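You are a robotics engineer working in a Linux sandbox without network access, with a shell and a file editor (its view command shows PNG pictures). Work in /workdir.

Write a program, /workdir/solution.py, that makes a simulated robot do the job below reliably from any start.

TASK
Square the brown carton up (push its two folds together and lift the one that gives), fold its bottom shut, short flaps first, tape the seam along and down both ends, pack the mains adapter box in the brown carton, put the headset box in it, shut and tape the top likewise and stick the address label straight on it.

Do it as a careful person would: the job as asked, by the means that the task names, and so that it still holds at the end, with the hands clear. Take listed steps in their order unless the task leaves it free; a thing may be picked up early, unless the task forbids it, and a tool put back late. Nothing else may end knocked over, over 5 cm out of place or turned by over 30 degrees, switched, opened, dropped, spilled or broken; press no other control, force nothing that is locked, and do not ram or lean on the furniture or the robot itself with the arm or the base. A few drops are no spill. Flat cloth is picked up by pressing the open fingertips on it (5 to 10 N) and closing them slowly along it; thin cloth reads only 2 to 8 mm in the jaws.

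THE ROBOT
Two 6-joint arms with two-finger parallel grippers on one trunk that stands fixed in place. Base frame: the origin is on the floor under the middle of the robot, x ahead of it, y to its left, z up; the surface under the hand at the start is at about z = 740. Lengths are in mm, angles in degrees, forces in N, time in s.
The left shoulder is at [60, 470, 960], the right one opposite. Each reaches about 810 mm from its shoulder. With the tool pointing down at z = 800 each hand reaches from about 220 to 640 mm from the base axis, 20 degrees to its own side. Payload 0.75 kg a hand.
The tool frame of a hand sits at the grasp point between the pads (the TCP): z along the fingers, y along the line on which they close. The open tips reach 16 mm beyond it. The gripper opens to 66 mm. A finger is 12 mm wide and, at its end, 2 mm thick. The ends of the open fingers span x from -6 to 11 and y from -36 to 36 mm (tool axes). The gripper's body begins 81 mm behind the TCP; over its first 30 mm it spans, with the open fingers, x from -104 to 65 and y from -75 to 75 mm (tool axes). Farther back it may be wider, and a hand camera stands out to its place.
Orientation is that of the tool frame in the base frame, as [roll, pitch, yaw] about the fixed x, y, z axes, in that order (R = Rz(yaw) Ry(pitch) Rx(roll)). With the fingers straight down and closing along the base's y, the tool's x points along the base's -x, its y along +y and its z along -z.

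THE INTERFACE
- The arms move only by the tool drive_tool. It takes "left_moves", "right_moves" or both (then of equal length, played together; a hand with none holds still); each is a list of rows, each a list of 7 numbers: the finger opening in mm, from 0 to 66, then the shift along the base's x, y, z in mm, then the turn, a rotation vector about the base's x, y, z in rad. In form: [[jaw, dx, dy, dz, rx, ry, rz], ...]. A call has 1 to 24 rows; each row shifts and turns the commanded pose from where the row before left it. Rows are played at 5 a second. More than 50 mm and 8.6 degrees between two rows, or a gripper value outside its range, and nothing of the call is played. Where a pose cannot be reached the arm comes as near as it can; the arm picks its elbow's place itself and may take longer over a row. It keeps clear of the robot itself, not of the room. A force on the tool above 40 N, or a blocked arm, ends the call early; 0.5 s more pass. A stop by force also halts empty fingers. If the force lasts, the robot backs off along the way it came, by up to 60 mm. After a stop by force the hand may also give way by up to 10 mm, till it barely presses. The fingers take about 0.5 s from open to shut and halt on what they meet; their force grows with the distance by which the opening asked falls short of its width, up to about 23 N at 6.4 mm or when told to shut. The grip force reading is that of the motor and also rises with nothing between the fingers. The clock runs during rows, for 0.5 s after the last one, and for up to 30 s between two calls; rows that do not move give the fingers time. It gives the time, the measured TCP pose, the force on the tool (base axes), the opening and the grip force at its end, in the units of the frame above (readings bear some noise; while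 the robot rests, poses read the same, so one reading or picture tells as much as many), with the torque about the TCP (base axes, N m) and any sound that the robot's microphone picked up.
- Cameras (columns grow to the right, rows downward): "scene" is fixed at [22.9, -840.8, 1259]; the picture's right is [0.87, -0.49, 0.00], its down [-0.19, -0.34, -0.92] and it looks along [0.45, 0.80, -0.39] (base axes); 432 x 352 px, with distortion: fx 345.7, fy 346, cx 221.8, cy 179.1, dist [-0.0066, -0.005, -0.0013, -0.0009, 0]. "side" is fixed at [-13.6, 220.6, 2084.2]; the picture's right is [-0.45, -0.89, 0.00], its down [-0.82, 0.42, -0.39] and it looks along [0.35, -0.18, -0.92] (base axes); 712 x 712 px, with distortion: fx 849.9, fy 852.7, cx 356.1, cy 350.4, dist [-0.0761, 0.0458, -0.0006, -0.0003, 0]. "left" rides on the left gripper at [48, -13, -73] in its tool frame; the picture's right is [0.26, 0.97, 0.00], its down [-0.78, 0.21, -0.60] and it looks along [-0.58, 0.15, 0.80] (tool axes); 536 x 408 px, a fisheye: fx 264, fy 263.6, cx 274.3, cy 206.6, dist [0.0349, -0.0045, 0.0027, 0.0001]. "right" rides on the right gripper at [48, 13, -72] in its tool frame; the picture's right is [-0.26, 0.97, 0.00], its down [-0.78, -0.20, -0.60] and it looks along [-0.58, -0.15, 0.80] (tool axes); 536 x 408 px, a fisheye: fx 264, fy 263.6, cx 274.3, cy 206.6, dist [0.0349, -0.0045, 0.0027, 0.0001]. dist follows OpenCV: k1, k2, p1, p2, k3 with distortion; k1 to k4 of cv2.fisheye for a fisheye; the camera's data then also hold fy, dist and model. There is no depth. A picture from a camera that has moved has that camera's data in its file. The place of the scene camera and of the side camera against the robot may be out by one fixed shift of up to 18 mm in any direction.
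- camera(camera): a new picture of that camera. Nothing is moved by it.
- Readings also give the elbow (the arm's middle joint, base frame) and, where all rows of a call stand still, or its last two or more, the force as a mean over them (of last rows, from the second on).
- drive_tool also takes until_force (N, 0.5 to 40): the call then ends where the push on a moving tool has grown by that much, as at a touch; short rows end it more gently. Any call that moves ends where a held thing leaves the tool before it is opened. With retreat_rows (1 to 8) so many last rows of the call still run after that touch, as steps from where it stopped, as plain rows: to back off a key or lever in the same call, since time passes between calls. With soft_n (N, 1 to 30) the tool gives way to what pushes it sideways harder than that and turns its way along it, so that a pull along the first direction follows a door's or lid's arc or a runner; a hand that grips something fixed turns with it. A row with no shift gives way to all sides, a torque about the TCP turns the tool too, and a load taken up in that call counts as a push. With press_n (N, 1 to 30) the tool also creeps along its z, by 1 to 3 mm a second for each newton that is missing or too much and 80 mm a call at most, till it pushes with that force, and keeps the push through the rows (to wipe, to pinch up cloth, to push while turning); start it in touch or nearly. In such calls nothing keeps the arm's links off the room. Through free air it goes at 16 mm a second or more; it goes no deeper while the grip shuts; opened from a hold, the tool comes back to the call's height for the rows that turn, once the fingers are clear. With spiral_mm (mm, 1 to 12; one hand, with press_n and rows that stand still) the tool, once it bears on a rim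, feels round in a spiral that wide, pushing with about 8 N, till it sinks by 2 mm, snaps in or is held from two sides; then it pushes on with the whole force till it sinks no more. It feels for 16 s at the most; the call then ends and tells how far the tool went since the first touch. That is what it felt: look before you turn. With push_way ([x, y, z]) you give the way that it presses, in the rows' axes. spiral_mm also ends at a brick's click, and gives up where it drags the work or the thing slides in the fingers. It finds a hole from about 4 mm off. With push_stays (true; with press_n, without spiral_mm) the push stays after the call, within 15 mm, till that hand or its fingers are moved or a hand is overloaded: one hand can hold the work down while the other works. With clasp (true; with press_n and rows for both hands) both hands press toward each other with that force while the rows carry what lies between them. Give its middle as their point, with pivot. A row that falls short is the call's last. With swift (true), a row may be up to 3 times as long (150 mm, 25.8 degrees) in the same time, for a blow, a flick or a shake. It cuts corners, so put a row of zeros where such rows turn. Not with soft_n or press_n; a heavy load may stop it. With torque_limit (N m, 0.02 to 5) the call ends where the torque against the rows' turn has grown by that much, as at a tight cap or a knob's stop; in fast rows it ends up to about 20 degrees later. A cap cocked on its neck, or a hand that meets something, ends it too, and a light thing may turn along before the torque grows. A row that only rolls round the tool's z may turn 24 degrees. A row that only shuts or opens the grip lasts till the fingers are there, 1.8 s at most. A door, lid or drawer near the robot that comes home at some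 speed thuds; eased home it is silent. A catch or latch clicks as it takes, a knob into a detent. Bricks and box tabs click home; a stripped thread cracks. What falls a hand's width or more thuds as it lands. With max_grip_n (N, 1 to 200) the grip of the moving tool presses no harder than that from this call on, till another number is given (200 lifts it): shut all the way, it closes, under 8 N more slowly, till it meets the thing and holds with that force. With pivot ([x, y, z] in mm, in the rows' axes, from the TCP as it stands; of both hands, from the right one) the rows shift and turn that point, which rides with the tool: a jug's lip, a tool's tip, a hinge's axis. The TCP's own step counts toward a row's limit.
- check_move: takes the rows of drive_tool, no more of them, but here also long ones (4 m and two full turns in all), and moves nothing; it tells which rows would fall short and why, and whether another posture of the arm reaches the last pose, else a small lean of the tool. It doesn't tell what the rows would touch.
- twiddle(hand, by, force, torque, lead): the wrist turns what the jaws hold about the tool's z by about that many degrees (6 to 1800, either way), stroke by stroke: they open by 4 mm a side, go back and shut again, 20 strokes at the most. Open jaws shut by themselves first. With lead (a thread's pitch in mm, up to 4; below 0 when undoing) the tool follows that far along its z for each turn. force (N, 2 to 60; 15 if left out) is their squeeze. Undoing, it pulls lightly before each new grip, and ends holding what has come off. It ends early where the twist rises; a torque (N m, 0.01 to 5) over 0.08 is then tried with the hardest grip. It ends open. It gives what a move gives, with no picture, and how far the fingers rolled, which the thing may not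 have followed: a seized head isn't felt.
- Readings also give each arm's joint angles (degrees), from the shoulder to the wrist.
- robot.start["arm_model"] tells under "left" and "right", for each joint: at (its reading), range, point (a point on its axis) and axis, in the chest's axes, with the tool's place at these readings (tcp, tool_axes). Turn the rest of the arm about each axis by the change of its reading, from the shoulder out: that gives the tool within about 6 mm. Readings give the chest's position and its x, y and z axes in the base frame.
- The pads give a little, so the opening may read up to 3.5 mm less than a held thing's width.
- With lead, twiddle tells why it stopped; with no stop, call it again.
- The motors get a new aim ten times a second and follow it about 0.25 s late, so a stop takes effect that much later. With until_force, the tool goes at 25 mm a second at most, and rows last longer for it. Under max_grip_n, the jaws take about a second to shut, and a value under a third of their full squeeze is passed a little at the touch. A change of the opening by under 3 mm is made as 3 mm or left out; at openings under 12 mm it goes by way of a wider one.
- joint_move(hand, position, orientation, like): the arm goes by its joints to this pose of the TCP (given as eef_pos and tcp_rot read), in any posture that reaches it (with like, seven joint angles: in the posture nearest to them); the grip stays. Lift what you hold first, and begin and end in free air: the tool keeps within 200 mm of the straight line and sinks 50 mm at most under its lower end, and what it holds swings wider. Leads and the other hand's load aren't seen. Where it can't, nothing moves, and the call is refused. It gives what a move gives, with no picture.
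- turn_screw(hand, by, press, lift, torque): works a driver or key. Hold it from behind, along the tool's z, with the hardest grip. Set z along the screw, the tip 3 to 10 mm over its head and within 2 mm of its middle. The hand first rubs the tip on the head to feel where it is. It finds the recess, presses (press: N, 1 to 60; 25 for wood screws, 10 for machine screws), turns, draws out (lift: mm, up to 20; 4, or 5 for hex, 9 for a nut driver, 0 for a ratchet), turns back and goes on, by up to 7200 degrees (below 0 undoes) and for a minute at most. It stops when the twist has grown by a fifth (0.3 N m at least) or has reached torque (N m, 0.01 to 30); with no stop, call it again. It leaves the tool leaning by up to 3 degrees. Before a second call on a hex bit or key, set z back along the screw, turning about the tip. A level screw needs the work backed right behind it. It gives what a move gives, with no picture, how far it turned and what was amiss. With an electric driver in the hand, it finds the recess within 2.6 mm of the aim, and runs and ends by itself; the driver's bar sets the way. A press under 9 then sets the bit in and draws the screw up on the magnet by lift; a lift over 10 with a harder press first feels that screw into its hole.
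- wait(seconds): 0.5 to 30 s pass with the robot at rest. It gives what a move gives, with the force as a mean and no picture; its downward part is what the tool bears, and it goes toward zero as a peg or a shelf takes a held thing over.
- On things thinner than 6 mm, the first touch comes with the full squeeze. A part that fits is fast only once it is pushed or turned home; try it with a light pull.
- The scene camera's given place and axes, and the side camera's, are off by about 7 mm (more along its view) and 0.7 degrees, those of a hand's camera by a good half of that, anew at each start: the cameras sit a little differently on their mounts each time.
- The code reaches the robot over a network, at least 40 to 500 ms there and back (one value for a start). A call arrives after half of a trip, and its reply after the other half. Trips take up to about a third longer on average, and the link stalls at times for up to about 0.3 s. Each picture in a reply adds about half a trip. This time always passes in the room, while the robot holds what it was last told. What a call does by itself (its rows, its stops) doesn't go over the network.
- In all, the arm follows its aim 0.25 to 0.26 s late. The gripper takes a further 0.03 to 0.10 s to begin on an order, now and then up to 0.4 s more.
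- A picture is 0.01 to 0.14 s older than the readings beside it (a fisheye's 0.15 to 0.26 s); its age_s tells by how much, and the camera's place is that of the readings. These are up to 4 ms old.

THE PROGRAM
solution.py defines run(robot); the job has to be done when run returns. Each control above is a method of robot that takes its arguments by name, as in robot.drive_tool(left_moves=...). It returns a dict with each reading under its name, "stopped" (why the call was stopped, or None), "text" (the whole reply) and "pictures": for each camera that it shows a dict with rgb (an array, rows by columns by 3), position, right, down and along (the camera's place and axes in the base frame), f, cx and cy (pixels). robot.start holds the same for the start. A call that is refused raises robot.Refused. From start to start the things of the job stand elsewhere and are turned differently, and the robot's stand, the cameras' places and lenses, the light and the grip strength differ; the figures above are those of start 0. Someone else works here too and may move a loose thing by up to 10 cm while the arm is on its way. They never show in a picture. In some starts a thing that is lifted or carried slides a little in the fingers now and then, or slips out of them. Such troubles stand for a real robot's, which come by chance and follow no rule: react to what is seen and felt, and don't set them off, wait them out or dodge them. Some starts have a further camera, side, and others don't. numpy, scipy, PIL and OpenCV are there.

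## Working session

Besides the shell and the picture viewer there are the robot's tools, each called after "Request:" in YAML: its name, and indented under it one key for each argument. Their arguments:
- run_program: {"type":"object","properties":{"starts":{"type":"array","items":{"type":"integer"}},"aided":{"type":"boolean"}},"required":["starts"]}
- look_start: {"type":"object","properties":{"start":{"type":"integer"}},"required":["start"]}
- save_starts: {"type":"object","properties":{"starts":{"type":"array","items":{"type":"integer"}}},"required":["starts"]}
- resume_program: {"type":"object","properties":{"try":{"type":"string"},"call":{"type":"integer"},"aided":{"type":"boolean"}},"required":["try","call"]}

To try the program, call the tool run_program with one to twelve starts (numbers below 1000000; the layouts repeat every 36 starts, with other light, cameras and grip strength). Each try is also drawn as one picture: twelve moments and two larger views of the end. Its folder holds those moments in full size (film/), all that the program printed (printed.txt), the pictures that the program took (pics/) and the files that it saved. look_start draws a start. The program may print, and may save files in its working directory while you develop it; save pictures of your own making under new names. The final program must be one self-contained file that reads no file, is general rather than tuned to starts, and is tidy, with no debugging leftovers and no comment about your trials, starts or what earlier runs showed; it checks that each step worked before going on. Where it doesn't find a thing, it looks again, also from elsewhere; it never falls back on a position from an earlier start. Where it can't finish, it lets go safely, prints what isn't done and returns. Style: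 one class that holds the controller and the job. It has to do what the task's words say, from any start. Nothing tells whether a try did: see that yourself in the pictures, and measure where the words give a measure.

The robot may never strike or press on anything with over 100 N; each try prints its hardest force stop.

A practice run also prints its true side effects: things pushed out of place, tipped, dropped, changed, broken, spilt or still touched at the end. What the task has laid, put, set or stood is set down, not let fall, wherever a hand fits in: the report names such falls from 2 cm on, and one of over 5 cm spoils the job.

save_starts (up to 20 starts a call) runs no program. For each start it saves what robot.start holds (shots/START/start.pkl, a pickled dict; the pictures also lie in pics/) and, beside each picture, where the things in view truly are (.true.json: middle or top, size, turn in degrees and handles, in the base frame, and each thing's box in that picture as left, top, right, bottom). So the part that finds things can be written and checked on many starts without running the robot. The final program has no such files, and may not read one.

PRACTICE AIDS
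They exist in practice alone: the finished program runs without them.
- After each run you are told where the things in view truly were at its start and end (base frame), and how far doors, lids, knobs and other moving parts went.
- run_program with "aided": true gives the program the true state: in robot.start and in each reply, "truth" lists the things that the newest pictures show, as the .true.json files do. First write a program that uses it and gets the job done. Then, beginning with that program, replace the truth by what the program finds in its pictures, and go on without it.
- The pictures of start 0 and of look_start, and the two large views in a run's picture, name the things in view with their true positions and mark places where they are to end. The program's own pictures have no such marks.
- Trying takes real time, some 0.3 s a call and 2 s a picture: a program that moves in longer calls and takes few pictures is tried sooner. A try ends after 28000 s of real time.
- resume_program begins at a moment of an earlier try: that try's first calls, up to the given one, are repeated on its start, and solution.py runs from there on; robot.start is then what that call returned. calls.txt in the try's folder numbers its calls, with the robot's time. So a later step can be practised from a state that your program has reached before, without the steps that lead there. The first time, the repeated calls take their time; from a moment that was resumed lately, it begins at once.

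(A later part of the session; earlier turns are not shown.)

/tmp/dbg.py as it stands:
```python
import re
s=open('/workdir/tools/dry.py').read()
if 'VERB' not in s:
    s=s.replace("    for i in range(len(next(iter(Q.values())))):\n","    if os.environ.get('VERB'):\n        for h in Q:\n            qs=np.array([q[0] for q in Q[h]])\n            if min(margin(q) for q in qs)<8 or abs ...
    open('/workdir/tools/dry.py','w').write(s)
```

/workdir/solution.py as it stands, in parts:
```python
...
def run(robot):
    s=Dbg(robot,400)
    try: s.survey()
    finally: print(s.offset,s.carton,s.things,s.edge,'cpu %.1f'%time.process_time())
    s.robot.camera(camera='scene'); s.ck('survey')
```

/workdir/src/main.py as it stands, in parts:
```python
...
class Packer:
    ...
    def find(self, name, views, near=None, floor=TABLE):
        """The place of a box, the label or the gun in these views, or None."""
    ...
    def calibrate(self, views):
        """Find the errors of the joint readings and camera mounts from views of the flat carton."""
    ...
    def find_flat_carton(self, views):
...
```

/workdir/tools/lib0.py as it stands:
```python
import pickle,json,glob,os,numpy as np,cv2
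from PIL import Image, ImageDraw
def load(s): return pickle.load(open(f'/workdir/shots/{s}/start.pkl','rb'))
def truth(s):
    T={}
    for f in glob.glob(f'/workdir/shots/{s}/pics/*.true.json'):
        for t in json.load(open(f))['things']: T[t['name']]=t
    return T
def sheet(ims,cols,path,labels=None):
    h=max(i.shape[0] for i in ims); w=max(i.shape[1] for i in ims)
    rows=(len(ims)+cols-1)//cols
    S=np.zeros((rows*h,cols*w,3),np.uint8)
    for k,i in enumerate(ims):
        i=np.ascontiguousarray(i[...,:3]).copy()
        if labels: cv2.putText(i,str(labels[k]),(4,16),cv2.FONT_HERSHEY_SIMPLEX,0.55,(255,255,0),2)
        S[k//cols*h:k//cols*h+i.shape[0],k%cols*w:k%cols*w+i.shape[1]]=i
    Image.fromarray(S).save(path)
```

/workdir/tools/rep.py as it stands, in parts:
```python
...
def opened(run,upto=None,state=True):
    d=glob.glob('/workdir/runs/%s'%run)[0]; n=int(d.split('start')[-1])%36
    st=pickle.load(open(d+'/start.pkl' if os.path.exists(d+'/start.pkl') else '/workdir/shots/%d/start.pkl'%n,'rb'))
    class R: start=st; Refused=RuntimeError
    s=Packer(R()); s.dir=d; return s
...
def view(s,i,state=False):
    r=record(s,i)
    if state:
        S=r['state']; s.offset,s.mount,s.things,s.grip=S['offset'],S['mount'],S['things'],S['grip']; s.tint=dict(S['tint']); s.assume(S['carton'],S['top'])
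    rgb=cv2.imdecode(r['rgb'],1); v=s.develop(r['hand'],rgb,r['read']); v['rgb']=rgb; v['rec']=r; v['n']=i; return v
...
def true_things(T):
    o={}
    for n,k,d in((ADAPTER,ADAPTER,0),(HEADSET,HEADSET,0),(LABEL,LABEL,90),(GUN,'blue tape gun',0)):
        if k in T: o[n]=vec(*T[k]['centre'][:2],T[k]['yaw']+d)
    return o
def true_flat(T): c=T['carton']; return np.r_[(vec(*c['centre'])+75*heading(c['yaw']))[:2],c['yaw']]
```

```bash
cd /workdir; sed -n 318,475p src/main.py
```

```text
    def settle(self):
        self.note(self.robot.wait(seconds=0.5))

    def rest_pose(self, hand):
        return self.pose(vec(300, -300 * SIDE[hand], 1040), frame(-Z, -heading(45 * SIDE[hand])), 66)

    @staticmethod
    def expect(condition, trouble):
        if not condition:
            raise RuntimeError(trouble)

    # ---------------------------------------------------------------- planning

    def hand_points(self, hand, q, jaw):
        position, axes = self.tool(hand, q)
        finger = FINGER + Y * jaw / 2
        points = [BODY, finger, finger * vec(1, -1, 1)]
        if hand == "right" and self.grip is not None:
            points.append((GUN_BODY - self.grip[0]) @ self.grip[1])
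        return position + np.vstack(points) @ axes.T

    def clearances(self, points, with_carton=False):
        """How far a cloud of points keeps from each thing, the robot's stand and the leaflet."""
        solids = {name: (place, SOLIDS[name]) for name, place in self.things.items()}
        solids["stand"] = vec(0, 0, 0), [(0, 0, 182, 700, 0, 88), (60, 470, 0, 0, 130, 260), (60, -470, 0, 0, 130, 260)]
        if with_carton and self.carton is not None:
            corners = (np.vstack([part for _, part in self.carton_shape(self.carton)]) - self.at(0, 0, 0))
            halves = np.abs(corners @ self.along).max(), np.abs(corners @ self.across).max()
            solids["carton"] = self.carton, [(0, 0, *halves, 0, corners[:, 2].max() + self.at(0, 0, 0)[2] - TABLE)]
        room = {}
        for name, (place, parts) in solids.items():
            local = (points - vec(place[0], place[1], TABLE)) @ rot(Z, place[2])
            room[name] = math.inf
            for u, v, half_u, half_v, radius, height in parts:
                out = np.abs(local[:, :2] - (u, v)) - (half_u, half_v)
                aside = np.hypot(*np.maximum(out, 0).T) + np.minimum(out.max(1), 0) - radius
                above = local[:, 2] - height
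                apart = np.hypot(np.maximum(aside, 0), np.maximum(above, 0)) + np.minimum(np.maximum(aside, above), 0)
                room[name] = min(room[name], apart.min())
        if self.backdrop is not None:
            foot = np.interp(points[:, 1], *self.backdrop)
            room["leaflet"] = np.maximum(foot + 0.33 * (points[:, 2] - TABLE) - points[:, 0], points[:, 2] - 1010).min()
        return room

    def imagine(self, hand, waypoint, like):
        q, slack = self.solve(hand, *waypoint[:2], like)
        self.aim[hand] = q
        strain = slack + max(0, 6 - self.margin(hand, q)) + 0.7 * max(0, 17 - abs(q[4]))
        self.trial["strain"] = max(self.trial["strain"], strain)
        self.trial["points"].append(self.hand_points(hand, q, waypoint[2]))

    def rehearse(self, motion, ignore=(), with_carton=False):
        """Go through a motion in thought: how awkward and cramped it is, and the room that it takes."""
        kept = dict(self.aim), self.top, self.carton, self.grip
        self.trial = trial = {"strain": 0, "points": []}
        try:
            motion()
            points = np.vstack(trial["points"])
            cost = trial["strain"]
            for name, room in self.clearances(points, with_carton).items():
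                if name in ignore:
                    cost += 2 * (name in BOXES and room < 12)
                else:
                    cost += max(0, (3 if name == "stand" else 15) - room)
            return cost, points
        except RuntimeError:
            return math.inf, None
        finally:
            self.trial, (self.aim, top, carton, self.grip) = None, kept
            self.assume(carton, top)

    def choose(self, options, motion, dislike=lambda option: 0, **rehearsal):
        """The option with which a motion goes best, and the room that the motion then takes."""
        best = math.inf, None, None
        for option in sorted(options, key=dislike):
            if dislike(option) >= best[0]:
                break
            cost, points = self.rehearse(lambda: motion(option), **rehearsal)
            if cost + dislike(option) < best[0]:
                best = cost + dislike(option), option, points
        self.expect(best[0] < math.inf, "there is no way within the arms' reach")
        return best[1:]

    def assume(self, carton, top):
        """Take the carton to be at (x, y, yaw, skew and its near, right, far and left flaps' angles)."""
        self.top = top
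        self.carton = None if carton is None else np.r_[carton, np.zeros(8 - len(carton))]
        if carton is not None:
            self.along, self.across = heading(carton[2]), heading(carton[2] + 90)
        if self.trial is not None:
            blend = np.linspace(0, 1, 9)[:, None, None]
            for _, part in self.carton_shape(self.carton):
                self.trial["points"].append((part[:4] * blend + part[4:] * (1 - blend)).reshape(-1, 3))

    def at(self, a, b, z):
        return vec(*self.carton[:2], (self.top or TABLE) + z) + a * self.along + b * self.across

    # ---------------------------------------------------------------- seeing

    def set_up_camera(self, hand):
        picture = self.robot.start["pictures"][hand]
        axes = Rotation.from_euler("xyz", self.robot.start[hand + "_tcp_rot"], degrees=True).as_matrix()
        self.mount[hand] = (axes.T @ (vec(*picture["position"]) - self.robot.start[hand + "_eef_pos"]),
                            axes.T @ np.array([picture["right"], picture["down"], picture["along"]]).T)
        lens = np.array([[picture["f"], 0, picture["cx"]], [0, picture["fy"], picture["cy"]], [0, 0, 1]])
        pinhole = np.array([[FOCAL, 0, CENTRE[0]], [0, FOCAL, CENTRE[1]], [0, 0, 1]])
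        self.lens[hand] = cv2.fisheye.initUndistortRectifyMap(lens, vec(*picture["dist"]), EYE, pinhole, PICTURE,
                                                              cv2.CV_16SC2)

    def viewpoint(self, hand, target, yaw, tilt, distance, roll=0):
        """A pose from which the hand's camera sees a target clear of the fingers."""
        camera = target - distance * lean(heading(yaw), tilt)
        outward = (camera - SHOULDER[hand]) * vec(1, 1, 0)
        camera -= unit(outward) * max(0, norm(outward) - math.sqrt(560 ** 2 - (camera[2] - 830) ** 2))
        axes = frame(target - camera, -heading(yaw)) @ rot(Z, roll) @ rot(Y, 15)
        return self.pose(camera, axes, 66, part=self.mount[hand][0])

    def snap(self, *hands):
        """New views: hue (log red and blue over green) and log brightness, each against the table's."""
        self.settle()
        views = []
        for hand in hands:
            rgb = self.robot.camera(camera=hand)["pictures"][hand]["rgb"]
            views.append(self.develop(hand, rgb, self.joints(hand) - self.offset[hand]))
        return views

    def develop(self, hand, rgb, read):
        flat = cv2.remap(np.ascontiguousarray(rgb), *self.lens[hand], cv2.INTER_LINEAR)
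        red, green, blue = cv2.split(np.log(cv2.GaussianBlur(flat.astype(np.float32), (0, 0), 0.8) + 4))
        hue = np.stack([red - green, blue - green, np.maximum(np.maximum(red, green), blue)])
        if hand not in self.tint:
            greens = hue[:, (hue[0] < -0.05) & (hue[1] < -0.05) & (hue[2] > 4)]
            self.expect(greens.shape[1] > 3000, "the table is not in view")
            tint = np.median(greens, 1)
            for _ in range(4):
                tint = np.median(greens[:, np.hypot(greens[0] - tint[0], greens[1] - tint[1]) < 0.08], 1)
            self.tint[hand] = tint.astype(np.float32)[:, None, None]
        return {"hand": hand, "read": read, "hue": hue - self.tint[hand]}

    @staticmethod
    def colour(view, name):
        """A map that is 1 where a view has a colour, -1 where it has not and 0 on the dark robot."""
        if name not in view:
            r, b, light = view["hue"]
            leads = {"table": lambda: (0.1 - r, r + 0.3, 0.13 - b, b + 0.2),
                     "card": lambda: (r - b - 0.31, 0.12 - b, r - 0.12),
                     "orange": lambda: (r - b - 0.76, r - 0.2, -0.2 - b),
                     "blue": lambda: (b - r - 0.3, b - 0.2),
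                     "teal": lambda: ((-r - 0.35) / 2, 0.38 - b),
                     "pink": lambda: ((r - 0.55) / 2, b - 0.25),
                     "white": lambda: (light / 2 + 0.02, r - 0.07, 0.35 - r, b + 0.03, 0.35 - b)}[name]()
            level = np.clip(10 * np.minimum.reduce(leads), -1, 1)
            if name in ("teal", "pink", "white"):
                level = cv2.morphologyEx(level, cv2.MORPH_CLOSE, cv2.getStructuringElement(cv2.MORPH_ELLIPSE, (9, 9)))
            if name != "white":
                level[(light < -1.9) | ((light < -0.5) & (abs(r - 0.19) < 0.13) & (abs(b - 0.15) < 0.17))] = 0
            view[name] = level
        return view[name]
```

```bash
cd /workdir; cat tools/dbg.py tools/rep.py; cat solution.py; cat tools/layouts.py
```

```text
"""dev subclass: logs pictures+truth, checkpoints, watchdog"""
import sys,os,pickle,time,glob,threading,traceback; sys.path.insert(0,'/workdir/src')
import main; from main import *
np.set_printoptions(precision=1,suppress=True,linewidth=200)
def watchdog(limit):
    def end(): print('WATCHDOG'); sys.stdout.flush(); os._exit(3)
    t=threading.Timer(limit,end); t.daemon=True; t.start()
class Spy:
    def __init__(s,robot,owner): s._r=robot; s._o=owner; s.start=robot.start; s.Refused=robot.Refused
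    def __getattr__(s,n):
        def call(**k):
            r=getattr(s._r,n)(**k); s._o.calls+=1
            for t in r.get('truth') or []: s._o.T[t['name'].replace('brown carton ','').replace('brown ','')]=dict(t,t=r.get('time_s',s._o.reading['time_s']))
            return r
        return call
class Dbg(Packer):
    def __init__(s,robot,limit=900,load=None):
        watchdog(limit); s.T={}; s.calls=0; s.n=0; s.log=open('log.txt','w',buffering=1)
        if load is None: pickle.dump(robot.start,open('start.pkl','wb')); super().__init__(Spy(robot,s))
        else: s.restore(robot,load)
    def restore(s,robot,load):
        s.__dict__.update(pickle.load(open(glob.glob('/workdir/runs/%s/ck_%s.pkl'%load)[0],'rb'))); s.robot=Spy(robot,s); s.reading=robot.start
    def ck(s,name):
        pickle.dump({k:v for k,v in s.__dict__.items() if k not in('robot','reading','log')},open('ck_%s.pkl'%name,'wb')); s.say('ck',name,'call',s.calls)
    def say(s,*a): print('%4.0f'%s.reading['time_s'],*a,file=s.log)
    def develop(s,hand,rgb,read):
        v=super().develop(hand,rgb,read); s.n+=1; v['n']=s.n
        pickle.dump(dict(hand=hand,rgb=cv2.imencode('.png',np.ascontiguousarray(rgb))[1],read=read,T=dict(s.T),t=s.reading['time_s'],by=[f.name for f in traceback.extract_stack() if f.filename.endswith('main.py')],
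            state={k:getattr(s,k) for k in('offset','mount','tint','top','carton','things','grip')}),open('v%03d.pkl'%s.n,'wb'))
        return v
"""offline replay helpers"""
import sys; sys.path.insert(0,'/workdir/tools')
from dbg import *
from lib0 import sheet
def opened(run,upto=None,state=True):
    d=glob.glob('/workdir/runs/%s'%run)[0]; n=int(d.split('start')[-1])%36
    st=pickle.load(open(d+'/start.pkl' if os.path.exists(d+'/start.pkl') else '/workdir/shots/%d/start.pkl'%n,'rb'))
    class R: start=st; Refused=RuntimeError
    s=Packer(R()); s.dir=d; return s
def record(s,i): return pickle.load(open(s.dir+'/v%03d.pkl'%i,'rb'))
def view(s,i,state=False):
    r=record(s,i)
    if state:
        S=r['state']; s.offset,s.mount,s.things,s.grip=S['offset'],S['mount'],S['things'],S['grip']; s.tint=dict(S['tint']); s.assume(S['carton'],S['top'])
    rgb=cv2.imdecode(r['rgb'],1); v=s.develop(r['hand'],rgb,r['read']); v['rgb']=rgb; v['rec']=r; v['n']=i; return v
def draw(s,v,parts=(),colour=None,W=480,crop=None):
    im=cv2.remap(v['rgb'],*s.lens[v['hand']],cv2.INTER_LINEAR); im=(255*(im/255.)**.8).astype(np.uint8)
    if colour: L=s.colour(v,colour); im=(im*.5+np.stack([np.maximum(L,0),0*L,np.maximum(-L,0)],-1)*127).astype(np.uint8)
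    for k,P in enumerate(parts):
        px=s.project(np.vstack([p for _,p in P]),s.eye(v))
        for c,(m,h) in s.outlines(P,px).items(): cv2.drawContours(im,cv2.findContours(m,cv2.RETR_LIST,cv2.CHAIN_APPROX_NONE)[0],-1,[(255,255,0),(0,255,255),(255,0,255)][k%3],1)
    if crop: im=im[crop[1]:crop[3],crop[0]:crop[2]]
    return cv2.resize(im,(W,W*im.shape[0]//im.shape[1]),interpolation=cv2.INTER_AREA)
def true_things(T):
    o={}
    for n,k,d in((ADAPTER,ADAPTER,0),(HEADSET,HEADSET,0),(LABEL,LABEL,90),(GUN,'blue tape gun',0)):
        if k in T: o[n]=vec(*T[k]['centre'][:2],T[k]['yaw']+d)
    return o
def true_flat(T): c=T['carton']; return np.r_[(vec(*c['centre'])+75*heading(c['yaw']))[:2],c['yaw']]
import sys; sys.path.insert(0,'/workdir/tools')
from dbg import *
def run(robot):
    s=Dbg(robot,400)
    try: s.survey()
    finally: print(s.offset,s.carton,s.things,s.edge,'cpu %.1f'%time.process_time())
    s.robot.camera(camera='scene'); s.ck('survey')
import sys,json,glob; sys.path.insert(0,'/workdir/tools')
from dev import *
out={}
for s in range(36):
    st=pickle.load(open(f'/workdir/shots/{s}/start.pkl','rb')); T={}
    for f in glob.glob(f'/workdir/shots/{s}/pics/*.true.json'):
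        j=json.load(open(f)); j=j if isinstance(j,list) else j.get('things',j)
        for t in j: T[t['name']]=t
    E=[]
    for c in st['pictures'].values():
        o=ortho(c,100,900,-600,500,740,4.).astype(float); g=(o[...,1]>1.12*o[...,0])&(o[...,1]>1.05*o[...,2])&(o[...,1]>40); cnt=g.sum(1); ok=np.where(cnt>25)[0]
        if len(ok) and c['model']!='fisheye': E.append(900-4*ok.max())
    out[s]=dict(edge=float(np.median(E)),T=T)
pickle.dump(out,open('/workdir/tools/layouts.pkl','wb'))
k=.19; W,H=int(1250*k),int(700*k); ims=[]
for s,L in out.items():
    im=np.full((H,W,3),255,np.uint8); px=lambda p:(int((520-p[1])*k),int((830-p[0])*k))
    cv2.line(im,px((L['edge'],520)),px((L['edge'],-730)),(0,150,0),1)
    def box(c,yaw,x0,x1,y0,y1,col,t=1): R=rot(Z,yaw); cv2.polylines(im,[np.array([px(A(*c)+R@A(x,y,0)) for x,y in((x0,y0),(x1,y0),(x1,y1),(x0,y1))])],True,col,t)
    for n,col in(('mains adapter box',(160,160,0)),('headset box',(200,0,255)),('label feeder',(0,0,0)),('blue tape gun',(255,0,0)),('address label',(150,150,150))):
        if n in L['T']: t=L['T'][n]; box(t['centre'],t['yaw'],-t['size'][0]/2,t['size'][0]/2,-t['size'][1]/2,t['size'][1]/2,col)
    t=L['T']['brown carton']; box(t['centre'],t['yaw'],-112,260,-125,125,(0,100,200))
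    cv2.line(im,px((150,0)),px((830,0)),(220,220,220),1); cv2.line(im,px((400,520)),px((400,-730)),(220,220,220),1); cv2.putText(im,str(s),(2,12),0,.45,(0,0,255),1); cv2.rectangle(im,(0,0),(W-1,H-1),(0,0,0),1); ims.append(im)
cv2.imwrite('/workdir/view/a.png',np.vstack([np.hstack(ims[i:i+6]) for i in range(0,36,6)]))
print([int(L['edge']) for L in out.values()])
```

```bash
cd /workdir; cat tools/sq.py tools/job.py tools/gun.py
```

```text
from dev import *
def runno(): return int(os.path.basename(os.getcwd()).split('_')[0])
def hand(e,tilt,mode='o'):
    z=np.sin(np.radians(tilt))*e-np.cos(np.radians(tilt))*Z
    R=frame_x(z,-e); P=np.array([(11,0,16),(-1,0,16),(-6,0,3)])@R.T
    return R,(66 if mode=='o' else 0),e*(P@e).max()+Z*P[:,2].min()
class Sq:
    def __init__(s,d,lt=15,rt=25):
        s.d=d; c=d.T['carton']; s.e=e=rot(Z,c['yaw'])@X; s.n=rot(Z,90)@e; s.c=A(*c['centre'][:2],740); s.L=s.c-112*e; s.F=s.c+262*e
        s.RL,_,s.ol=hand(e,lt); s.RR,_,s.orr=hand(-e,rt)
    def pl(s,a,z): return (s.L+s.e*a+Z*z-s.ol,s.RL,66)
    def pr(s,a,z): return (s.F-s.e*a+Z*z-s.orr,s.RR,66)
    def arc(s,th,inn=0,dn=0):
        t=np.radians(th); return s.pr(152-152*np.cos(t)+inn,152*np.sin(t)-dn)
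    def pop(s):
        d=s.d; pl,pr=s.pl,s.pr
        d.go(left=pl(-12,60),right=pr(-12,60),step=40,turn=8); d.go(left=pl(-12,8),right=pr(-12,8),step=15)
        s.zl=zl=pl(0,8)[0][2]-d.pose('left')[0][2]+1; zr=pr(0,8)[0][2]-d.pose('right')[0][2]+1
        d.go(left=pl(-12,zl),right=pr(-12,zr)); d.go(left=pl(14,zl),right=pr(14,zr),step=5)
        d.go(right=pr(20,45),step=8)
        for a in range(26,62,6):
            if d.T['left wall']['now']>8: break
            if d.go(left=pl(8+a/2,zl),right=pr(a,45),step=6): break
        d.go(left=[pl(12,zl)]*4,right=[s.arc(t,14) for t in(30,40,50,60)],step=12)
    def setl(q,t):
        q.RL=frame_x(np.sin(np.radians(t))*q.e-np.cos(np.radians(t))*Z,-q.n); P=np.array([(5,2,16),(5,-2,16)])@q.RL.T; q.ol=q.e*(P@q.e).max()+Z*P[:,2].min()
        q.pl=lambda a,z:(q.L+q.e*a+Z*z-q.ol,q.RL,0)
    def edge(q,th,tilt,inn=0,dn=0):
        t=np.radians(th); R=hand(-q.e,tilt)[0]; F=q.c+q.e*(107+146*np.cos(t)+3)+Z*(3.5+146*np.sin(t)+3)
        return (F-q.e*inn-Z*dn-R@A(-12,0,-12),R,66)
def pointing(az,down,up='h'):
    z=rot(Z,az)@rot(Y,down)@X
    return frame_x(z,-Z if up=='h' else Z)
def C(d,n): return A(*d.T[n]['centre'])
def stage1(d):
    q=Sq(d,25,20); q.setl(25); q.pop()
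    q.setl(34); d.go(left=q.pl(11,q.zl+1),right=q.arc(76,10,4),step=8); print(d.angles())
    d.go(left=[q.pl(8,q.zl+1),q.pl(3,q.zl+1),q.pl(0,q.zl+1),q.pl(-8,10)],right=[q.arc(65,4),q.arc(50,0),q.arc(40,-4),q.arc(28,-30,-20)],step=8)
    d.go(left=q.pl(-60,200),right=q.arc(40,-40,-110),step=40); return q
def standup(d,q,to=A(400,-110,0)):
    d.pic('side'); print(d.angles())
    e,n=q.e,q.n; hinge=C(d,'back bottom flap')+37*n-45*e
    Rp=lambda a:frame_x(np.sin(np.radians(a))*n-np.cos(np.radians(a))*Z,e)
    z=Rp(45)[:,2]; p=hinge-75*n
    d.go(right=[(p-70*z+40*Z,Rp(45),66),(p-30*z,Rp(45),66),(p+8*z,Rp(45),66)],step=25,turn=8); d.say('in',['right'])
    arc=lambda a:hinge+64*(-np.cos(np.radians(a))*n+np.sin(np.radians(a))*Z)
    d.go(right=[(arc(5),None,40),(arc(15),None,25),(arc(30),None,12),(arc(45),None,0),(arc(45),None,0)],step=8); d.say('pinch',['right']); print(d.angles())
    d.go(right=[(hinge-50*n+140*Z,Rp(35)),(A(to[0]-30,to[1],995),Rp(0)),(A(to[0],to[1],1000),Rp(-15))],step=20,turn=5); d.pic('side','scene'); print(d.angles())
    d.go(right=(A(to[0],to[1],975),Rp(-15)),step=8); d.say('down',['right']); print(d.angles())
    d.go(right=[(None,None,20),(None,None,40),(None,None,66)]); d.by('right',A(10,0,60)); d.by('right',A(-40,-120,30)); d.pic('side','scene'); print(d.angles())
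def standup(d,q,to=A(400,-60,0),yawin=20,side=1):
    d.pic('side'); print(d.angles())
    e,n=q.e,q.n; th=np.radians(d.T['left wall']['now']); c=C(d,'carton'); L=c-110*e
    F=c+e*(107+146*np.cos(th)+3)+Z*(146*np.sin(th)+3)
    # carton frame K: columns (toward L, toward bottom, normal)
    def K(g): a=-np.cos(np.radians(g))*e-np.sin(np.radians(g))*Z; return np.column_stack([a,-n,np.cross(a,-n)])
    G=frame_x(A(np.cos(np.radians(yawin)),-np.sin(np.radians(yawin)),0),side*Y); g0=A(14,15,0)
    P=lambda F,K_,back=0:(F+K_@(g0-back*G[:,2]),K_@G)
    d.go(right=[(P(F,K(30),70)[0]+60*Z,K(30)@G,66),P(F,K(30),50),P(F,K(30))],step=25,turn=8); d.say('in',['right']); print(d.q('right'))
    Fl=lambda g:L+370*(np.cos(np.radians(g))*e+np.sin(np.radians(g))*Z)
    d.go(right=[P(F+10*Z,K(28))+(30,),P(Fl(17)-8*e,K(24))+(0,),P(Fl(20),K(20)),P(Fl(20),K(20))],step=10); d.say('pinch',['right']); print(d.angles())
    a=Y; K1=np.column_stack([a,Z,np.cross(a,Z)]); F1=to-185*a+865*Z
    d.go(right=[P(Fl(20)+80*Z,K(5)),P(F1+110*Z,slerp(K(5),K1,.5)),P(F1+60*Z,K1)],step=20,turn=6); d.pic('side','scene'); print(d.angles(),d.q('right'))
    d.go(right=P(F1-3*Z,K1),step=8); d.say('down',['right']); print(d.angles())
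    d.go(right=[(None,None,15),(None,None,25),(None,None,40),(None,None,66)]); d.go(right=[P(F1,K1,60),P(F1+100*Z,K1,80)]); d.pic('side','scene'); print(d.angles())
class Sleeve:
    def __init__(s,d):
        s.d=d; f,b=C(d,'carton'),C(d,'back wall'); s.c=(f+b)/2; s.c[2]=0; s.th=d.T['left wall']['now']
        s.az=np.degrees(np.arctan2(*(b-f)[1::-1]))-s.th
    def pinch(s,h,th,az,c=None,up=0,jaw=None,tilt=30,off=35):
        c=s.c if c is None else c; sg=1 if h=='left' else -1; e=rot(Z,az)@X; dl=rot(Z,az+th)@X
        z=sg*dl*np.sin(np.radians(tilt))-Z*np.cos(np.radians(tilt))
        return (c-sg*108*e+sg*off*dl+Z*975-z*up,frame_x(z,-sg*dl*s.fs[h]),jaw)
    fs={'left':1,'right':1}
    def both(s,W,**kw): return s.d.go(**{h:[s.pinch(h,*w[:2],**w[2]) for w in W] for h in SH},**kw)
TIP=A(5,0,16)
def tip(p,R,jaw=None,pt=TIP): return (p-R@pt,R,jaw)
def lean(v,deg): return unit(v)*np.sin(np.radians(deg))-Z*np.cos(np.radians(deg))
def sd(a): return np.sin(np.radians(a))
def cd(a): return np.cos(np.radians(a))
class Box:
    def __init__(s,d,z=916):
        s.d=d; f,b=C(d,'carton'),C(d,'back wall'); s.c=(f+b)/2; s.c[2]=z; s.th=d.T['left wall']['now']
        s.az=d.T['carton']['yaw']; s.e=rot(Z,s.az)@X; s.n=rot(Z,90)@s.e; s.dl=rot(Z,s.th)@s.e
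    def P(s,a,b,z): return s.c+a*s.e+b*s.n+z*Z
def straddle(b,h,a,z,jaw,side=1,roll=35,tau=35,inn=48,W=73):
    sg=1 if h=='left' else -1
    R=rot(b.e,side*roll)@frame_x(lean(sg*b.e,tau),-sg*b.e); y=R[:,1]*np.sign(R[:,1]@b.n)*side
    return tip(b.P(-sg*(108-a),side*(W-inn),z)+y*(jaw/2+1),R,jaw)
def hold2(b,z,jaw=66,a=55,n=15,tau=35,roll=20):
    R=rot(b.e,roll)@frame_x(lean(b.e,tau),-b.n); y=R[:,1]*np.sign(R[:,1]@b.e)
    return tip(b.P(a,n,z)-y*(jaw/2+1),R,jaw)
from gun import *
SIDE={'left':-1,'right':1}
class Job(Dev):
    work=A(370,-95,0); az=-48; sig=42
    def see(s,tag=''):
        s.pic('side','scene',tag=tag); f,b=C(s,'carton'),C(s,'back wall'); s.c=(f+b)/2; s.c[2]+=50
        yaw=s.T['carton']['yaw']; s.th=s.T['left wall']['now']; s.ang=(yaw+180)%180-180
        s.e=rot(Z,s.ang)@X; s.n_=rot(Z,90)@s.e; print(tag,s.angles())
    def P(s,a,b,z): return s.c+a*s.e+b*s.n_+z*Z
    def both(s,f,W,**kw): return s.go(**{h:[f(h,*w) for w in W] for h in SH},**kw)
    def rest(s,*hs):
        s.jgo(**{h:(A(300,-SIDE[h]*(260 if h=='left' else 340),1040),rot(Z,SIDE[h]*45)@DOWN,66) for h in hs},like={h:A(0,0,90,0,80,0) for h in hs})
    def square(s):
        s.see('lozenge')
        def pinch(h,c,az,th,up=0,jaw=None,out=0):
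            g=SIDE[h]; e=rot(Z,az)@X; dl=rot(Z,az+th)@X; R=frame_x(lean(dl,30 if h=='left' else 0),-dl)
            return tip(A(c[0],c[1],959)+g*(110*e-(55 if g<0 else 42)*dl+out*np.cross(dl,Z))-R[:,2]*up,R,jaw)
        p=(s.c,s.ang,s.th); w=s.work
        s.jgo(**{h:pinch(h,*p,90,44,8) for h in SH}); s.both(pinch,[p+(45,44,8)]); s.both(pinch,[p+(0,44,8)],step=10); s.say('in'); s.both(pinch,[p+(0,20,2)]+[p+(0,0)]*3)
        s.both(pinch,[((s.c+w)/2,-90,50),(w,-90,90),(w+15*Y,-95,140)],turn=5); s.say('over'); print(s.angles())
        s.both(pinch,[(w,-80,100),(w,s.az-4,72)],turn=5); print(s.angles())
        s.both(pinch,[(w,s.az-4,72,0,40)]*2+[(w,s.az-4,72,70)]); s.see('open'); s.ck('open')
    def short_flaps(s,to=None):
        c,th0,az0=s.c,s.th,s.ang
        def at(h,ph,jaw,tau=0,r=46,th=90,az=s.az,up=0,gap=None):
            g=SIDE[h]; e=rot(Z,az)@X; dl=rot(Z,az+th)@X; m=-g*np.cross(dl,Z); R=frame_x(lean(m,tau),-dl); y=R[:,1]*np.sign(R[:,1]@m)
            return tip(c+g*(110*e+8*dl)+(r*sd(ph)-2*cd(ph))*m+(r*cd(ph)+2*sd(ph)+up)*Z+y*(max(jaw,4) if gap is None else gap)/2,R,jaw)
        s.jgo(**{h:at(h,0,56,0,46,th0,az0,60,4) for h in SH},like={h:A(30,10,100,0,50,0) for h in SH}); s.both(at,[(0,56,0,46,th0,az0,0,4)],step=15)
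        s.both(at,[(0,20,0,46,th0,az0,0,4)]+[(0,0,0,46,th0,az0)]*3); s.say('pinch')
        if to is not None: c=A(to[0],to[1],c[2])
        s.both(at,[(0,0,0,46,94 if to is None else 90)],turn=4,step=15); print(s.angles())
        s.both(at,[(6,0,-3),(14,0,-3),(22,8,0),(30,16,4),(38,24,10)],step=8); s.say('38'); print(s.angles())
        s.both(at,[(46,34,16,48),(55,44,22,50),(65,50,28,52)],step=8); s.say('65'); print(s.angles())
        s.both(at,[(p,50,34,54) for p in (80,95,110)],step=8); s.say('110'); print(s.angles())
        s.both(at,[(80,50,34,54),(55,50,30,56),(25,50,20,100)],step=15); s.see('short'); s.ck('short')
    def onflap(s,side,a,ph,jaw,tau,sig,r=50,back=0,gap=None):
        m=-side*s.n_; k=-np.sign(sig)*s.e; R=rot(np.cross(Z,m),tau)@frame_x(lean(k,abs(sig)),-k); y=R[:,1]*np.sign(R[:,1]@m)
        return tip(s.P(a,side*75,3)+(r*sd(ph)-2*cd(ph))*m+(r*cd(ph)+2*sd(ph))*Z+y*(max(jaw,4) if gap is None else gap)/2-back*R[:,2],R,jaw)
    def long_flaps(s,ph0=0):
        e,n=s.e,s.n_
        def hold(z,jaw=64,a=50,back=0):
            R=rot(Z,-4)@rot(e,16)@frame_x(lean(-e,28),-n); y=R[:,1]*np.sign(R[:,1]@-e)
            return tip(s.P(-a,4,z)-y*(jaw/2+1)-back*R[:,2],R,jaw)
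        def at(side,ph,jaw,tau,dz=0,r=50,back=0,gap=None):
            p,R,j=s.onflap(side,-84,ph,jaw,tau,-s.sig,r,back,gap); return p+dz*Z,R,j
        def take(side):
            s.jgo(left=at(side,ph0,36,0,0,50,70,4)); s.go(left=at(side,ph0,36,0,0,50,0,4),step=15); s.go(left=[at(side,ph0,0,0)]*3)
        def finish(side):
            s.go(left=[at(side,52,0,50,-8),at(side,62,0,56,-13)],step=8); s.say('62'); print(s.angles())
            s.go(left=[at(side,70,10,50,-14),at(side,78,22,40,-15),at(side,86,32,28,-20),at(side,96,36,16,-24),at(side,98,36,12,-30)],step=8); s.say('96'); print(s.angles())
        press=lambda z:tip(s.P(25,42,z),frame_x(lean(-e,35),e),0)
        take(1)
        s.jgo(right=hold(110,64,52)); s.go(right=hold(45,64,60)); s.go(right=[hold(25,64,56),hold(8),hold(-8,64,44),hold(-20,64,32)],step=8); s.say('hold'); print(s.angles())
        s.go(left=[at(1,p,0,p,-p/10) for p in (14,28,42)],step=8); s.say('far42'); print(s.angles())
        s.go(right=[hold(0,50,42,10),hold(5,50,42,90)],step=15); print(s.angles())
        s.go(right=hold(30,50,-60,120)); finish(1)
        s.jgo(right=press(110)); s.go(right=press(20)); s.go(right=press(-22),step=8)
        s.go(left=[at(1,80,36,12),at(1,70,36,0,40,50,70)]); s.see('far'); s.ck('far')
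        take(-1); s.go(left=[at(-1,p,0,p,-p/10) for p in (14,28,42)],step=8); s.say('near42'); print(s.angles()); finish(-1)
        s.go(left=[at(-1,85,36,12),at(-1,60,36,12),at(-1,40,36,5,0,60),at(-1,30,50,0,0,85,30)],step=12); s.see('long'); s.ck('long')
        s.shut()
    def holdlong(s,a,z,b=0,jaw=66,sig=45):
        R=frame_x(lean(s.e,sig),-s.e); return tip(s.P(a,b,z),R,jaw)
    def shut(s,a=-45):
        s.go(left=[s.holdlong(a-30,110),s.holdlong(a,60)]); s.go(left=[s.holdlong(a,30),s.pressing(s.holdlong(a,0),-6*Z),s.pressing(s.holdlong(-50,-4),-16*Z)],step=8); s.say('shut')
        s.by('right',A(0,0,45)); s.by('right',60*s.e-60*s.n_+20*Z); s.see('shut'); s.ck('shut')
    def gun_true(s):
        g=s.T['blue tape gun']; p,R=s.pose('right'); c=A(*g['centre']); d=c-A(*g['handles'][0])
        return c,frame(d,R@s.G[1][1])@frame(A(95,15,0),Y).T
    def gun_state(s,tag):
        if 'blue tape gun' not in s.T: return
        c,Rg=s.gun_true(); p,R=s.pose('right'); r=c+Rg@ROLLER-s.c; u=Rg[:,0]; F=s.force('right'); G=Rg.T@(p-c)
        print(tag,'t=%.0f'%s.r['time_s'],'roller',A(r@s.e,r@s.n_,r[2]).round().astype(int),'gam %.0f'%np.degrees(np.arctan2(-u[2],u@s.e)),'lean %.0f'%np.degrees(np.arcsin(Rg[2,2]*-1)*-1),'G',G.round().astype(int),'b%.0f'%np.degrees(np.arcsin(u@R[:,2])),'F',A(F@s.e,F@s.n_,F[2]).round().astype(int),'M%.2f'%(A(*s.r['right_torque'])@s.n_),'g%.1f'%s.r['right_finger_gap'])
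    def take_gun(s):
        g=s.T.get('blue tape gun',{'centre':[400,-411,769],'yaw':10}); c=A(*g['centre']); Rg=rot(Z,g['yaw']); s.home=c,Rg; G=graspf(8,-38,5)
        at=lambda up,jaw:(c+Rg@G[0]+up*Z,rot(Z,7)@Rg@G[1],jaw)
        s.jgo(right=at(160,50),like={'right':A(0,0,90,0,80,170)}); s.go(right=at(40,50)); s.go(right=at(0,50),step=10); s.say('gun',['right']); s.go(right=[at(0,0)]*7,max_grip_n=18)
        def arc(b): p,R,j=at(0,0); nose=c+Rg@A(153,-14,-29); return nose+rot(Rg[:,1],b*.8)@(p-nose),rot(Rg[:,1],-b*.2*b/45)@R,j
        s.go(right=[arc(b) for b in range(5,46,5)],step=8); s.go(right=[arc(45)]*4,max_grip_n=200); s.G=graspf(51,-40,0); s.pic('side','scene',tag='seat'); s.load['right']=(4.3,A(52,0,45))
        s.by('right',A(0,0,30),step=8); s.by('right',A(0,0,100))
    def roller(s,a,z,g,b=0,ln=0,yaw=0):
        c=s.P(a,b,z); p,R,j=gunpose(c,-s.e,g,s.G); L=rot(Z,yaw)@rot(s.e,ln); return c+L@(p-c),L@R,j
    def regrip(s):
        s.pic('side','scene'); g=s.T['blue tape gun']; p,R=s.pose('right'); c=A(*g['centre']); d=R.T@(c-A(*g['handles'][0])); v=s.G[1][1]
        Rg=frame(d,v)@frame(A(95,15,0),Y).T
        s.G=(Rg.T@(R.T@(p-c)),Rg.T); print('G',s.G[0],'beta %.0f'%np.degrees(np.arcsin(s.G[1][0,2])))
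    def aside(s,z,a=-60,b=48,az=-55,spin=300):
        return tip(s.P(a,b,z),frame_x(lean(rot(Z,az)@s.e,48),-Z)@rot(Z,spin),0)
    def put_gun(s):
        c,Rg=s.home; G=graspf(8,-38,5); p,R=c+Rg@G[0],rot(Z,7)@Rg@G[1]; nose=c+Rg@A(153,-14,-29)
        arc=lambda b,up=0,jaw=0:(nose+rot(Rg[:,1],b)@(p-nose)+up*Z,R,jaw)
        s.jgo(right=arc(45,110),like={'right':A(0,0,90,0,80,170)}); s.go(right=arc(45,10),step=15); s.go(right=[arc(b) for b in range(40,-1,-5)],step=8); s.load.pop('right')
        s.go(right=arc(0)); s.say('down',['right']); s.go(right=[arc(0,0,50)]*3); s.go(right=arc(0,160,50)); s.G=None
    def carry(s,to,az):
        def at(h,c,a,out,f=0):
            m=-SIDE[h]*rot(Z,a)@X; return s.pressing(tip(c-m*(113.5+out),frame_x(lean(m,20),-m),66,A(-8,0,0)),f*m)
        c=s.c-18*Z; t=A(to[0],to[1],c[2]); a=s.ang
        s.jgo(like={h:A(30,10,100,0,50,0) for h in SH},**{h:at(h,c+90*Z,a,25) for h in SH}); s.both(at,[(c,a,20)]); s.both(at,[(c,a,0),(c,a,0,5)],step=8); s.say('hold')
        s.both(at,[(c+8*Z,a,0,5),(t+8*Z,az,0,5),(t-2*Z,az,0,5),(t,az,0),(t,az,20)],step=20,turn=4); s.both(at,[(t+90*Z,az,30)]); s.see('carried')
    def flip(s,f=8):
        c=s.c-85*Z; e=s.e; mid=A(c[0],c[1],930); end=A(c[0],c[1],828)
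        def at(h,c,roll,out,f=0,pitch=14):
            m=-SIDE[h]*e; u=rot(e,roll)@Z; p=pitch*cd(roll)
            return s.pressing(tip(c-m*(113.5+out),frame_x(m*cd(p)-u*sd(p),np.cross(e,u)*s.fs),0),f*m)
        def st(t): s.pic('side','scene',tag=t); s.say(t); print(s.angles())
        s.jgo(like={h:A(30,10,100,90,50,0) for h in SH},**{h:at(h,c+110*Z,0,40,0,30) for h in SH})
        s.both(at,[(c,0,20)]); s.both(at,[(c,0,0),(c,0,0,f)],step=8); s.say('clasp')
        s.both(at,[(c+30*Z,0,0,f,10),(mid,0,0,f,0)],step=12); st('lift')
        s.both(at,[(mid,s.rs*r,0,f,0) for r in range(15,91,15)]); st('half')
        s.both(at,[(mid,s.rs*r,0,f,0) for r in range(105,181,15)]); st('over'); r=s.rs*180
        s.both(at,[(end+30*Z,r,0,f,10)],step=20); s.both(at,[(end-3*Z,r,0,f)],step=8); s.say('down')
        s.both(at,[(end,r,0),(end,r,20),(end+120*Z,r,50,0,30)]); s.ck('flipped')
    fs=1; rs=-1
    def upright(s,tag):
        s.top=841; s.see(tag); s.c[2]=841
        if s.e[1]>0: s.e=-s.e; s.n_=-s.n_; s.ang-=180
    def splay(s):
        def at(h,b,z):
            g=SIDE[h]; return tip(s.P(g*8,g*b,z),frame_x(lean(-g*s.e,38),g*s.e),0)
        s.jgo(like={h:A(30,10,100,0,50,0) for h in SH},**{h:at(h,45,130) for h in SH}); s.both(at,[(45,42)]); s.both(at,[(70,42),(110,40)],step=8); s.say('splay'); print(s.angles())
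        s.both(at,[(60,45),(60,130)]); s.rest('right'); s.upright('splayed'); s.ck('splayed')
    def pack(s,name,a,d,tilt):
        t=s.T[name]; c=A(*t['centre']); L,W,H=t['size']; u=rot(Z,t['yaw'])@X; hand=lambda u,more=0:frame_x(lean(u,tilt+more),-u)
        u=max((u,-u),key=lambda u:-999 if (q:=ik('left',c,hand(u))) is None else -abs(q[5]))
        at=lambda z,jaw:(c-d*u+(H/2-2+z)*Z,hand(u),jaw)
        s.jgo(left=at(110,66),like={'left':A(30,10,100,0,50,0)}); s.go(left=at(30,66)); s.go(left=at(0,66),step=10); s.go(left=[at(0,0)]*3); s.go(left=at(200,0)); s.say('got',['left'])
        put=lambda a,z,jaw=0,more=0:(A(*s.P(a,0,0)[:2],747+H-2+z),hand(s.e,more),jaw); a0=-22+tilt*1.4
        s.jgo(left=put(a0-15,205,0,15)); s.go(left=[put(a0,140,0,4),put(a0,45)],step=15); s.go(left=[put(a,45),put(a,3)],step=8); s.say('put',['left']); s.pic('side','scene',tag='put'); print(s.T[name]['centre'],s.angles())
        s.go(left=[put(a,3,66)]*2); s.go(left=[put(a,40,66),put(a0,140,66,4),put(a0-15,190,66,15)],step=15); s.upright('packed'); print(s.T[name])
    def roll(s,a,z,g,fe=0,fz=0,ln=0):
        p,R,j=s.roller(a,z,g,s.db,ln); F=fe*s.e+fz*Z; M=np.cross(s.P(a,s.db,z)-p,F)/1000
        return p,rot(s.n_,4*M@s.n_)@R,j,np.r_[F,M]
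    def pressing(s,w,f,pt=TIP):
        return (*w[:3],np.r_[f,np.cross(w[1]@pt,f)/1000])
    def where(s,tag):
        s.regrip(); s.gun_state(tag)
    def tape(s):
        r=s.roll; s.db=6
        s.jgo(right=r(200,20,85),like={'right':A(50,0,120,0,40,0)}); s.regrip(); s.go(right=r(150,-58,112)); s.ck('up'); s.go(right=r(122,-58,112),step=8); s.go(right=r(122,-58,112,-9)); s.gun_state2('a')
        s.go(right=r(122,-2,112,-9),step=6); s.gun_state2('b'); s.go(right=[r(119,12,110,-4),r(112,20,105),r(103,18,100),r(103,15,98,0,-10)],step=6); s.gun_state2('c')
        s.go(right=r(50,15,85,0,-10),step=8); s.gun_state2('e'); print(s.angles()); s.ck('top'); at=lambda z,f=0:s.pressing(s.aside(z,-30,53,-58,295),-f*Z)
        s.go(left=[s.pressing(s.holdlong(-50,3),0*Z),s.holdlong(-60,20),s.holdlong(-70,60,30)]); s.jgo(left=at(50)); s.go(left=[at(3),at(3,14)],step=10); s.say('aside')
        s.go(right=r(-30,15,68,0,-10),step=8); s.gun_state2('f'); s.db=9; s.go(right=r(-104,15,40,0,-10),step=8); s.gun_state2('g')
        s.go(right=[r(-108,15,33,0,-3),r(-124,13,30),r(-126,-6,30),r(-122,-8,30,9)],step=6); s.gun_state2('h')
        s.go(right=r(-122,-74,33,9),step=6); s.gun_state2('i'); s.ck('down')
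        s.go(right=[r(-128,-74,34),r(-150,-60,45),r(-170,-20,60),r(-185,40,75)],step=12)
        s.go(left=[(None,None,None,np.zeros(6)),(s.cmd('left')[0]+A(0,0,25),),(s.cmd('left')[0]+A(60,120,80),)]); s.go(right=r(-100,110,85)); s.put_gun(); s.see('taped'); s.ck('taped')
    def gun_state2(s,tag):
        if tag in 'agi': s.pic('side',tag=tag); s.gun_state(tag)
from sq import *
ROLLER=A(141,-51,0)
def gunR(t,g):
    u=-(t*cd(g)+Z*sd(g)); w=np.cross(Z,t); return np.column_stack([u,np.cross(w,u),w])
def grasp(beta,u=-45,depth=2):
    return A(u,-14,-depth),frame_x(A(sd(beta),0,-cd(beta)),-X)
def graspf(beta,u=-34,depth=2):
    return A(u,-14,-depth),frame_x(A(sd(beta),0,-cd(beta)),X)
def gunpose(p,t,g,G,jaw=0):
    R=gunR(t,g); return (p+R@(G[0]-ROLLER),R@G[1],jaw)
BODY=np.array([(x,y,z) for x,y in((-110,0),(65,0),(0,75),(0,-75)) for z in(-75,-120)]+[(0,0,16),(0,0,-200)],float)
```

```bash
cd /workdir; cat runs/072_start17/solution.py; echo ------; cat runs/073_start17/solution.py; echo -----; cat runs/070_start17/solution.py; echo ----; cat runs/071_start17/solution.py; echo; sed -n 1,200p tools/dev.py | grep -n "def " 
```

```text
import sys; sys.path.insert(0,'/workdir/tools')
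from job import *
def run(robot):
    s=Job(robot,load=('071','ends'),limit=400); s.upright('x')
    s.by('left',A(0,40,80)); s.by('right',A(0,0,80)); s.rest('left')
    R=frame_x(A(1,.15,-1.5),A(1,0,1))
    s.jgo(right=(A(560,-130,930),R,66),like={'right':A(30,10,100,0,30,170)}); s.pic('right',tag='leaf')
    s.rest('right')
    t=s.T['address label']; c=A(*t['centre']); u=rot(Z,t['yaw']+90)@X; u*=np.sign(u[0])
    def at(back,up,jaw,pitch=15): 
        z=u*cd(pitch)-Z*sd(pitch); return tip(c-u*(39+back)+up*Z,frame_x(z,np.cross(Z,u)*-1),jaw)
    s.jgo(left=at(70,60,30),like={'left':A(30,10,100,-100,60,-90)}); print(s.q('left')); s.go(left=at(45,4,24)); s.pic('left','side',tag='pre'); s.ck('pre')
    s.go(left=at(0,0,24),step=8); s.say('in'); s.pic('left','side',tag='in')
    s.go(left=[at(0,0,0)]*4); s.say('pinch'); s.pic('left','side',tag='pinch'); print(s.T['address label'])
    s.go(left=at(30,10,0),step=6); s.say('pull'); s.pic('left','side',tag='pull'); print(s.T['address label'])
    s.go(left=at(40,100,0),step=10); s.say('up'); s.pic('left','side','scene',tag='up'); print(s.T['address label']); s.ck('up')
------
import sys; sys.path.insert(0,'/workdir/tools')
from job import *
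def run(robot):
    s=Job(robot,load=('072','up'),limit=400); s.upright('x'); e=s.e; b=-30
    def at(ang,pitch,jaw=0,up=0,back=0):
        z=e*cd(pitch)-Z*sd(pitch); return tip(s.P(57-96*cd(ang)-back,b,5+96*sd(ang)+up),frame_x(z,-np.cross(Z,e)),jaw)
    def press(a,bb,z,f=0,jaw=0): return s.pressing(tip(s.P(a,b+bb,z),frame_x(lean(-e,25),e),jaw),-f*Z)
    def st(t,*c): s.pic('side','scene',*c,tag=t); s.say(t); L=s.T['address label']; d=A(*L['centre'])-s.c; print(A(d@e,d@s.n_,d[2]),L['yaw']-s.ang,L['tilt'],L['foot_top_z'])
    s.jgo(left=at(25,10,0,50),right=press(150,0,120)); print(s.q('left')); s.go(left=at(25,10,0,8),step=10); st('a','right')
    s.go(left=[at(25,10),at(18,12),at(10,17),at(3,23)],step=6); st('b','right')
    s.go(right=press(20,0,40)); s.go(right=[press(20,0,5),press(20,0,5,8)],step=8); st('c')
    s.go(right=press(-15,0,5,8),step=8); s.go(left=[at(3,23,5,2)]*3); s.go(left=at(3,23,5,2,35),step=6); st('d')
    s.go(left=at(3,23,5,60,70)); s.go(right=[press(-50,0,5,8),press(-50,0,5),press(-50,0,25)],step=8); s.ck('laid')
    s.go(right=press(60,0,100)); st('e','right')
    s.go(right=press(-48,0,25,0,50)); s.go(right=[press(-48,0,5,0,50),press(-48,0,5,10,50),press(50,0,5,10,50),press(50,0,5,0,50),press(60,0,100)],step=8); st('f','right'); s.ck('done')
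-----
import sys; sys.path.insert(0,'/workdir/tools')
from job import *
def run(robot):
    s=Job(robot,load=('068','ends')); s.see('a'); s.place=A(370,-40,0)
    s.carry(s.place,-82); s.flip(); s.upright('flipped'); s.splay(); s.pack('mains adapter box',30,25,15); s.pack('headset box',-37,-26,0); s.ck('packed')
----
import sys; sys.path.insert(0,'/workdir/tools')
from job import *
def run(robot):
    s=Job(robot,load=('070','packed'),limit=560); s.upright('packed'); s.az=-48; s.sig=28
    s.short_flaps(s.work); s.long_flaps(-7); s.take_gun(); s.see('moved'); s.tape()
    look=lambda h:(s.P(SIDE[h]*190,0,20),frame_x(lean(-SIDE[h]*s.e,20),SIDE[h]*s.e),66)
    s.jgo(left=look('left'),right=look('right'),like={h:A(30,10,100,0,50,0) for h in SH}); s.pic('left','right',tag='ends'); s.ck('ends')

6:def rot(axis,deg): return Rot.from_rotvec(np.asarray(axis,float)/np.linalg.norm(axis)*np.radians(deg)).as_matrix()
7:def unit(v): v=np.asarray(v,float); return v/np.linalg.norm(v)
8:def frame(z,y):
10:def frame_x(z,x):
16:def fk(h,q,full=False):
21:def ik(h,p,R,like=None,both=False):
33:def margin(q): return -99 if q is None else float(np.minimum(q-LO,HI-q).min())
34:def project(c,P):
41:def rays(c,uv):
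53:def onplane(c,uv,z):
55:def ortho(c,x0,x1,y0,y1,z,res=1.):
59:def watchdog(limit):
61:    def end(): print('WATCHDOG'); sys.stdout.flush(); os._exit(3)
64:def slerp(Ra,Rb,t): return Rot.from_rotvec(Rot.from_matrix(Rb@Ra.T).as_rotvec()*t).as_matrix()@Ra
65:def grav(h,q):
69:def jac(h,q):
73:def servo(h,q,lean):
76:def payload(h,q,load,lean):
80:def rotvec(R): return Rot.from_matrix(R).as_rotvec()
81:def angle(R): return np.degrees(np.linalg.norm(rotvec(R)))
83:    def __init__(s,robot,off=None,limit=420,load=None):
92:    def ck(s,name):
94:    def take(s,r):
98:    def sync(s,h):
100:    def q(s,h): return np.delete(A(*s.r[h+'_joint angles']),2)+s.off[h]
101:    def pose(s,h): return fk(h,s.q(h))
102:    def cmd(s,h): return fk(h,s.cq[h])
103:    def force(s,h): return A(*s.r[h+'_ft_force'])
104:    def pic(s,*cams,tag=''):
110:    def go(s,left=None,right=None,step=30,turn=6,**kw):
127:    def jgo(s,left=None,right=None,like={},**kw):
133:    def play(s,Q,**kw):
150:    def one(s,h,*w,**kw): return s.go(**{h:list(w[0]) if isinstance(w[0],list) else w},**kw)
151:    def by(s,h,d,jaw=None,**kw): return s.go(**{h:(s.cmd(h)[0]+np.asarray(d,float),None,jaw)},**kw)
152:    def trim(s,*hs):
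156:    def grip(s,h,jaw,**kw): return s.go(**{h:[(None,None,jaw)]*3},**kw)
157:    def wait(s,t): s.take(s.robot.wait(seconds=t))
158:    def jm(s,h,p=None,R=None,like=None):
163:    def say(s,tag,hands=('left','right')):
168:    def angles(s):
```

```bash
cd /workdir; cat > /tmp/t1.py <<'E'
import sys; sys.path.insert(0,'/workdir/tools')
from rep import *
for run in('074_start17','074_start12'):
    s=opened(run); V=[view(s,i) for i in range(1,13)]
    T=V[-1]['rec']['T']; print({k:(v['centre'],v.get('yaw'),v.get('size')) for k,v in T.items()} if run.endswith('17') else '')
    tf=true_flat(T); s.find_flat_carton(V[:2]); s.calibrate(V); print('truth',tf,'fit',s.carton[:3],s.offset)
    for n,p in true_things(T).items(): print(n,p,s.find(n,V))
E
python3 /tmp/t1.py
```

```text
Traceback (most recent call last):
  File "/tmp/t1.py", line 5, in <module>
    T=V[-1]['rec']['T']; print({k:(v['centre'],v.get('yaw'),v.get('size')) for k,v in T.items()} if run.endswith('17') else '')
                                   ~^^^^^^^^^^
KeyError: 'centre'
```

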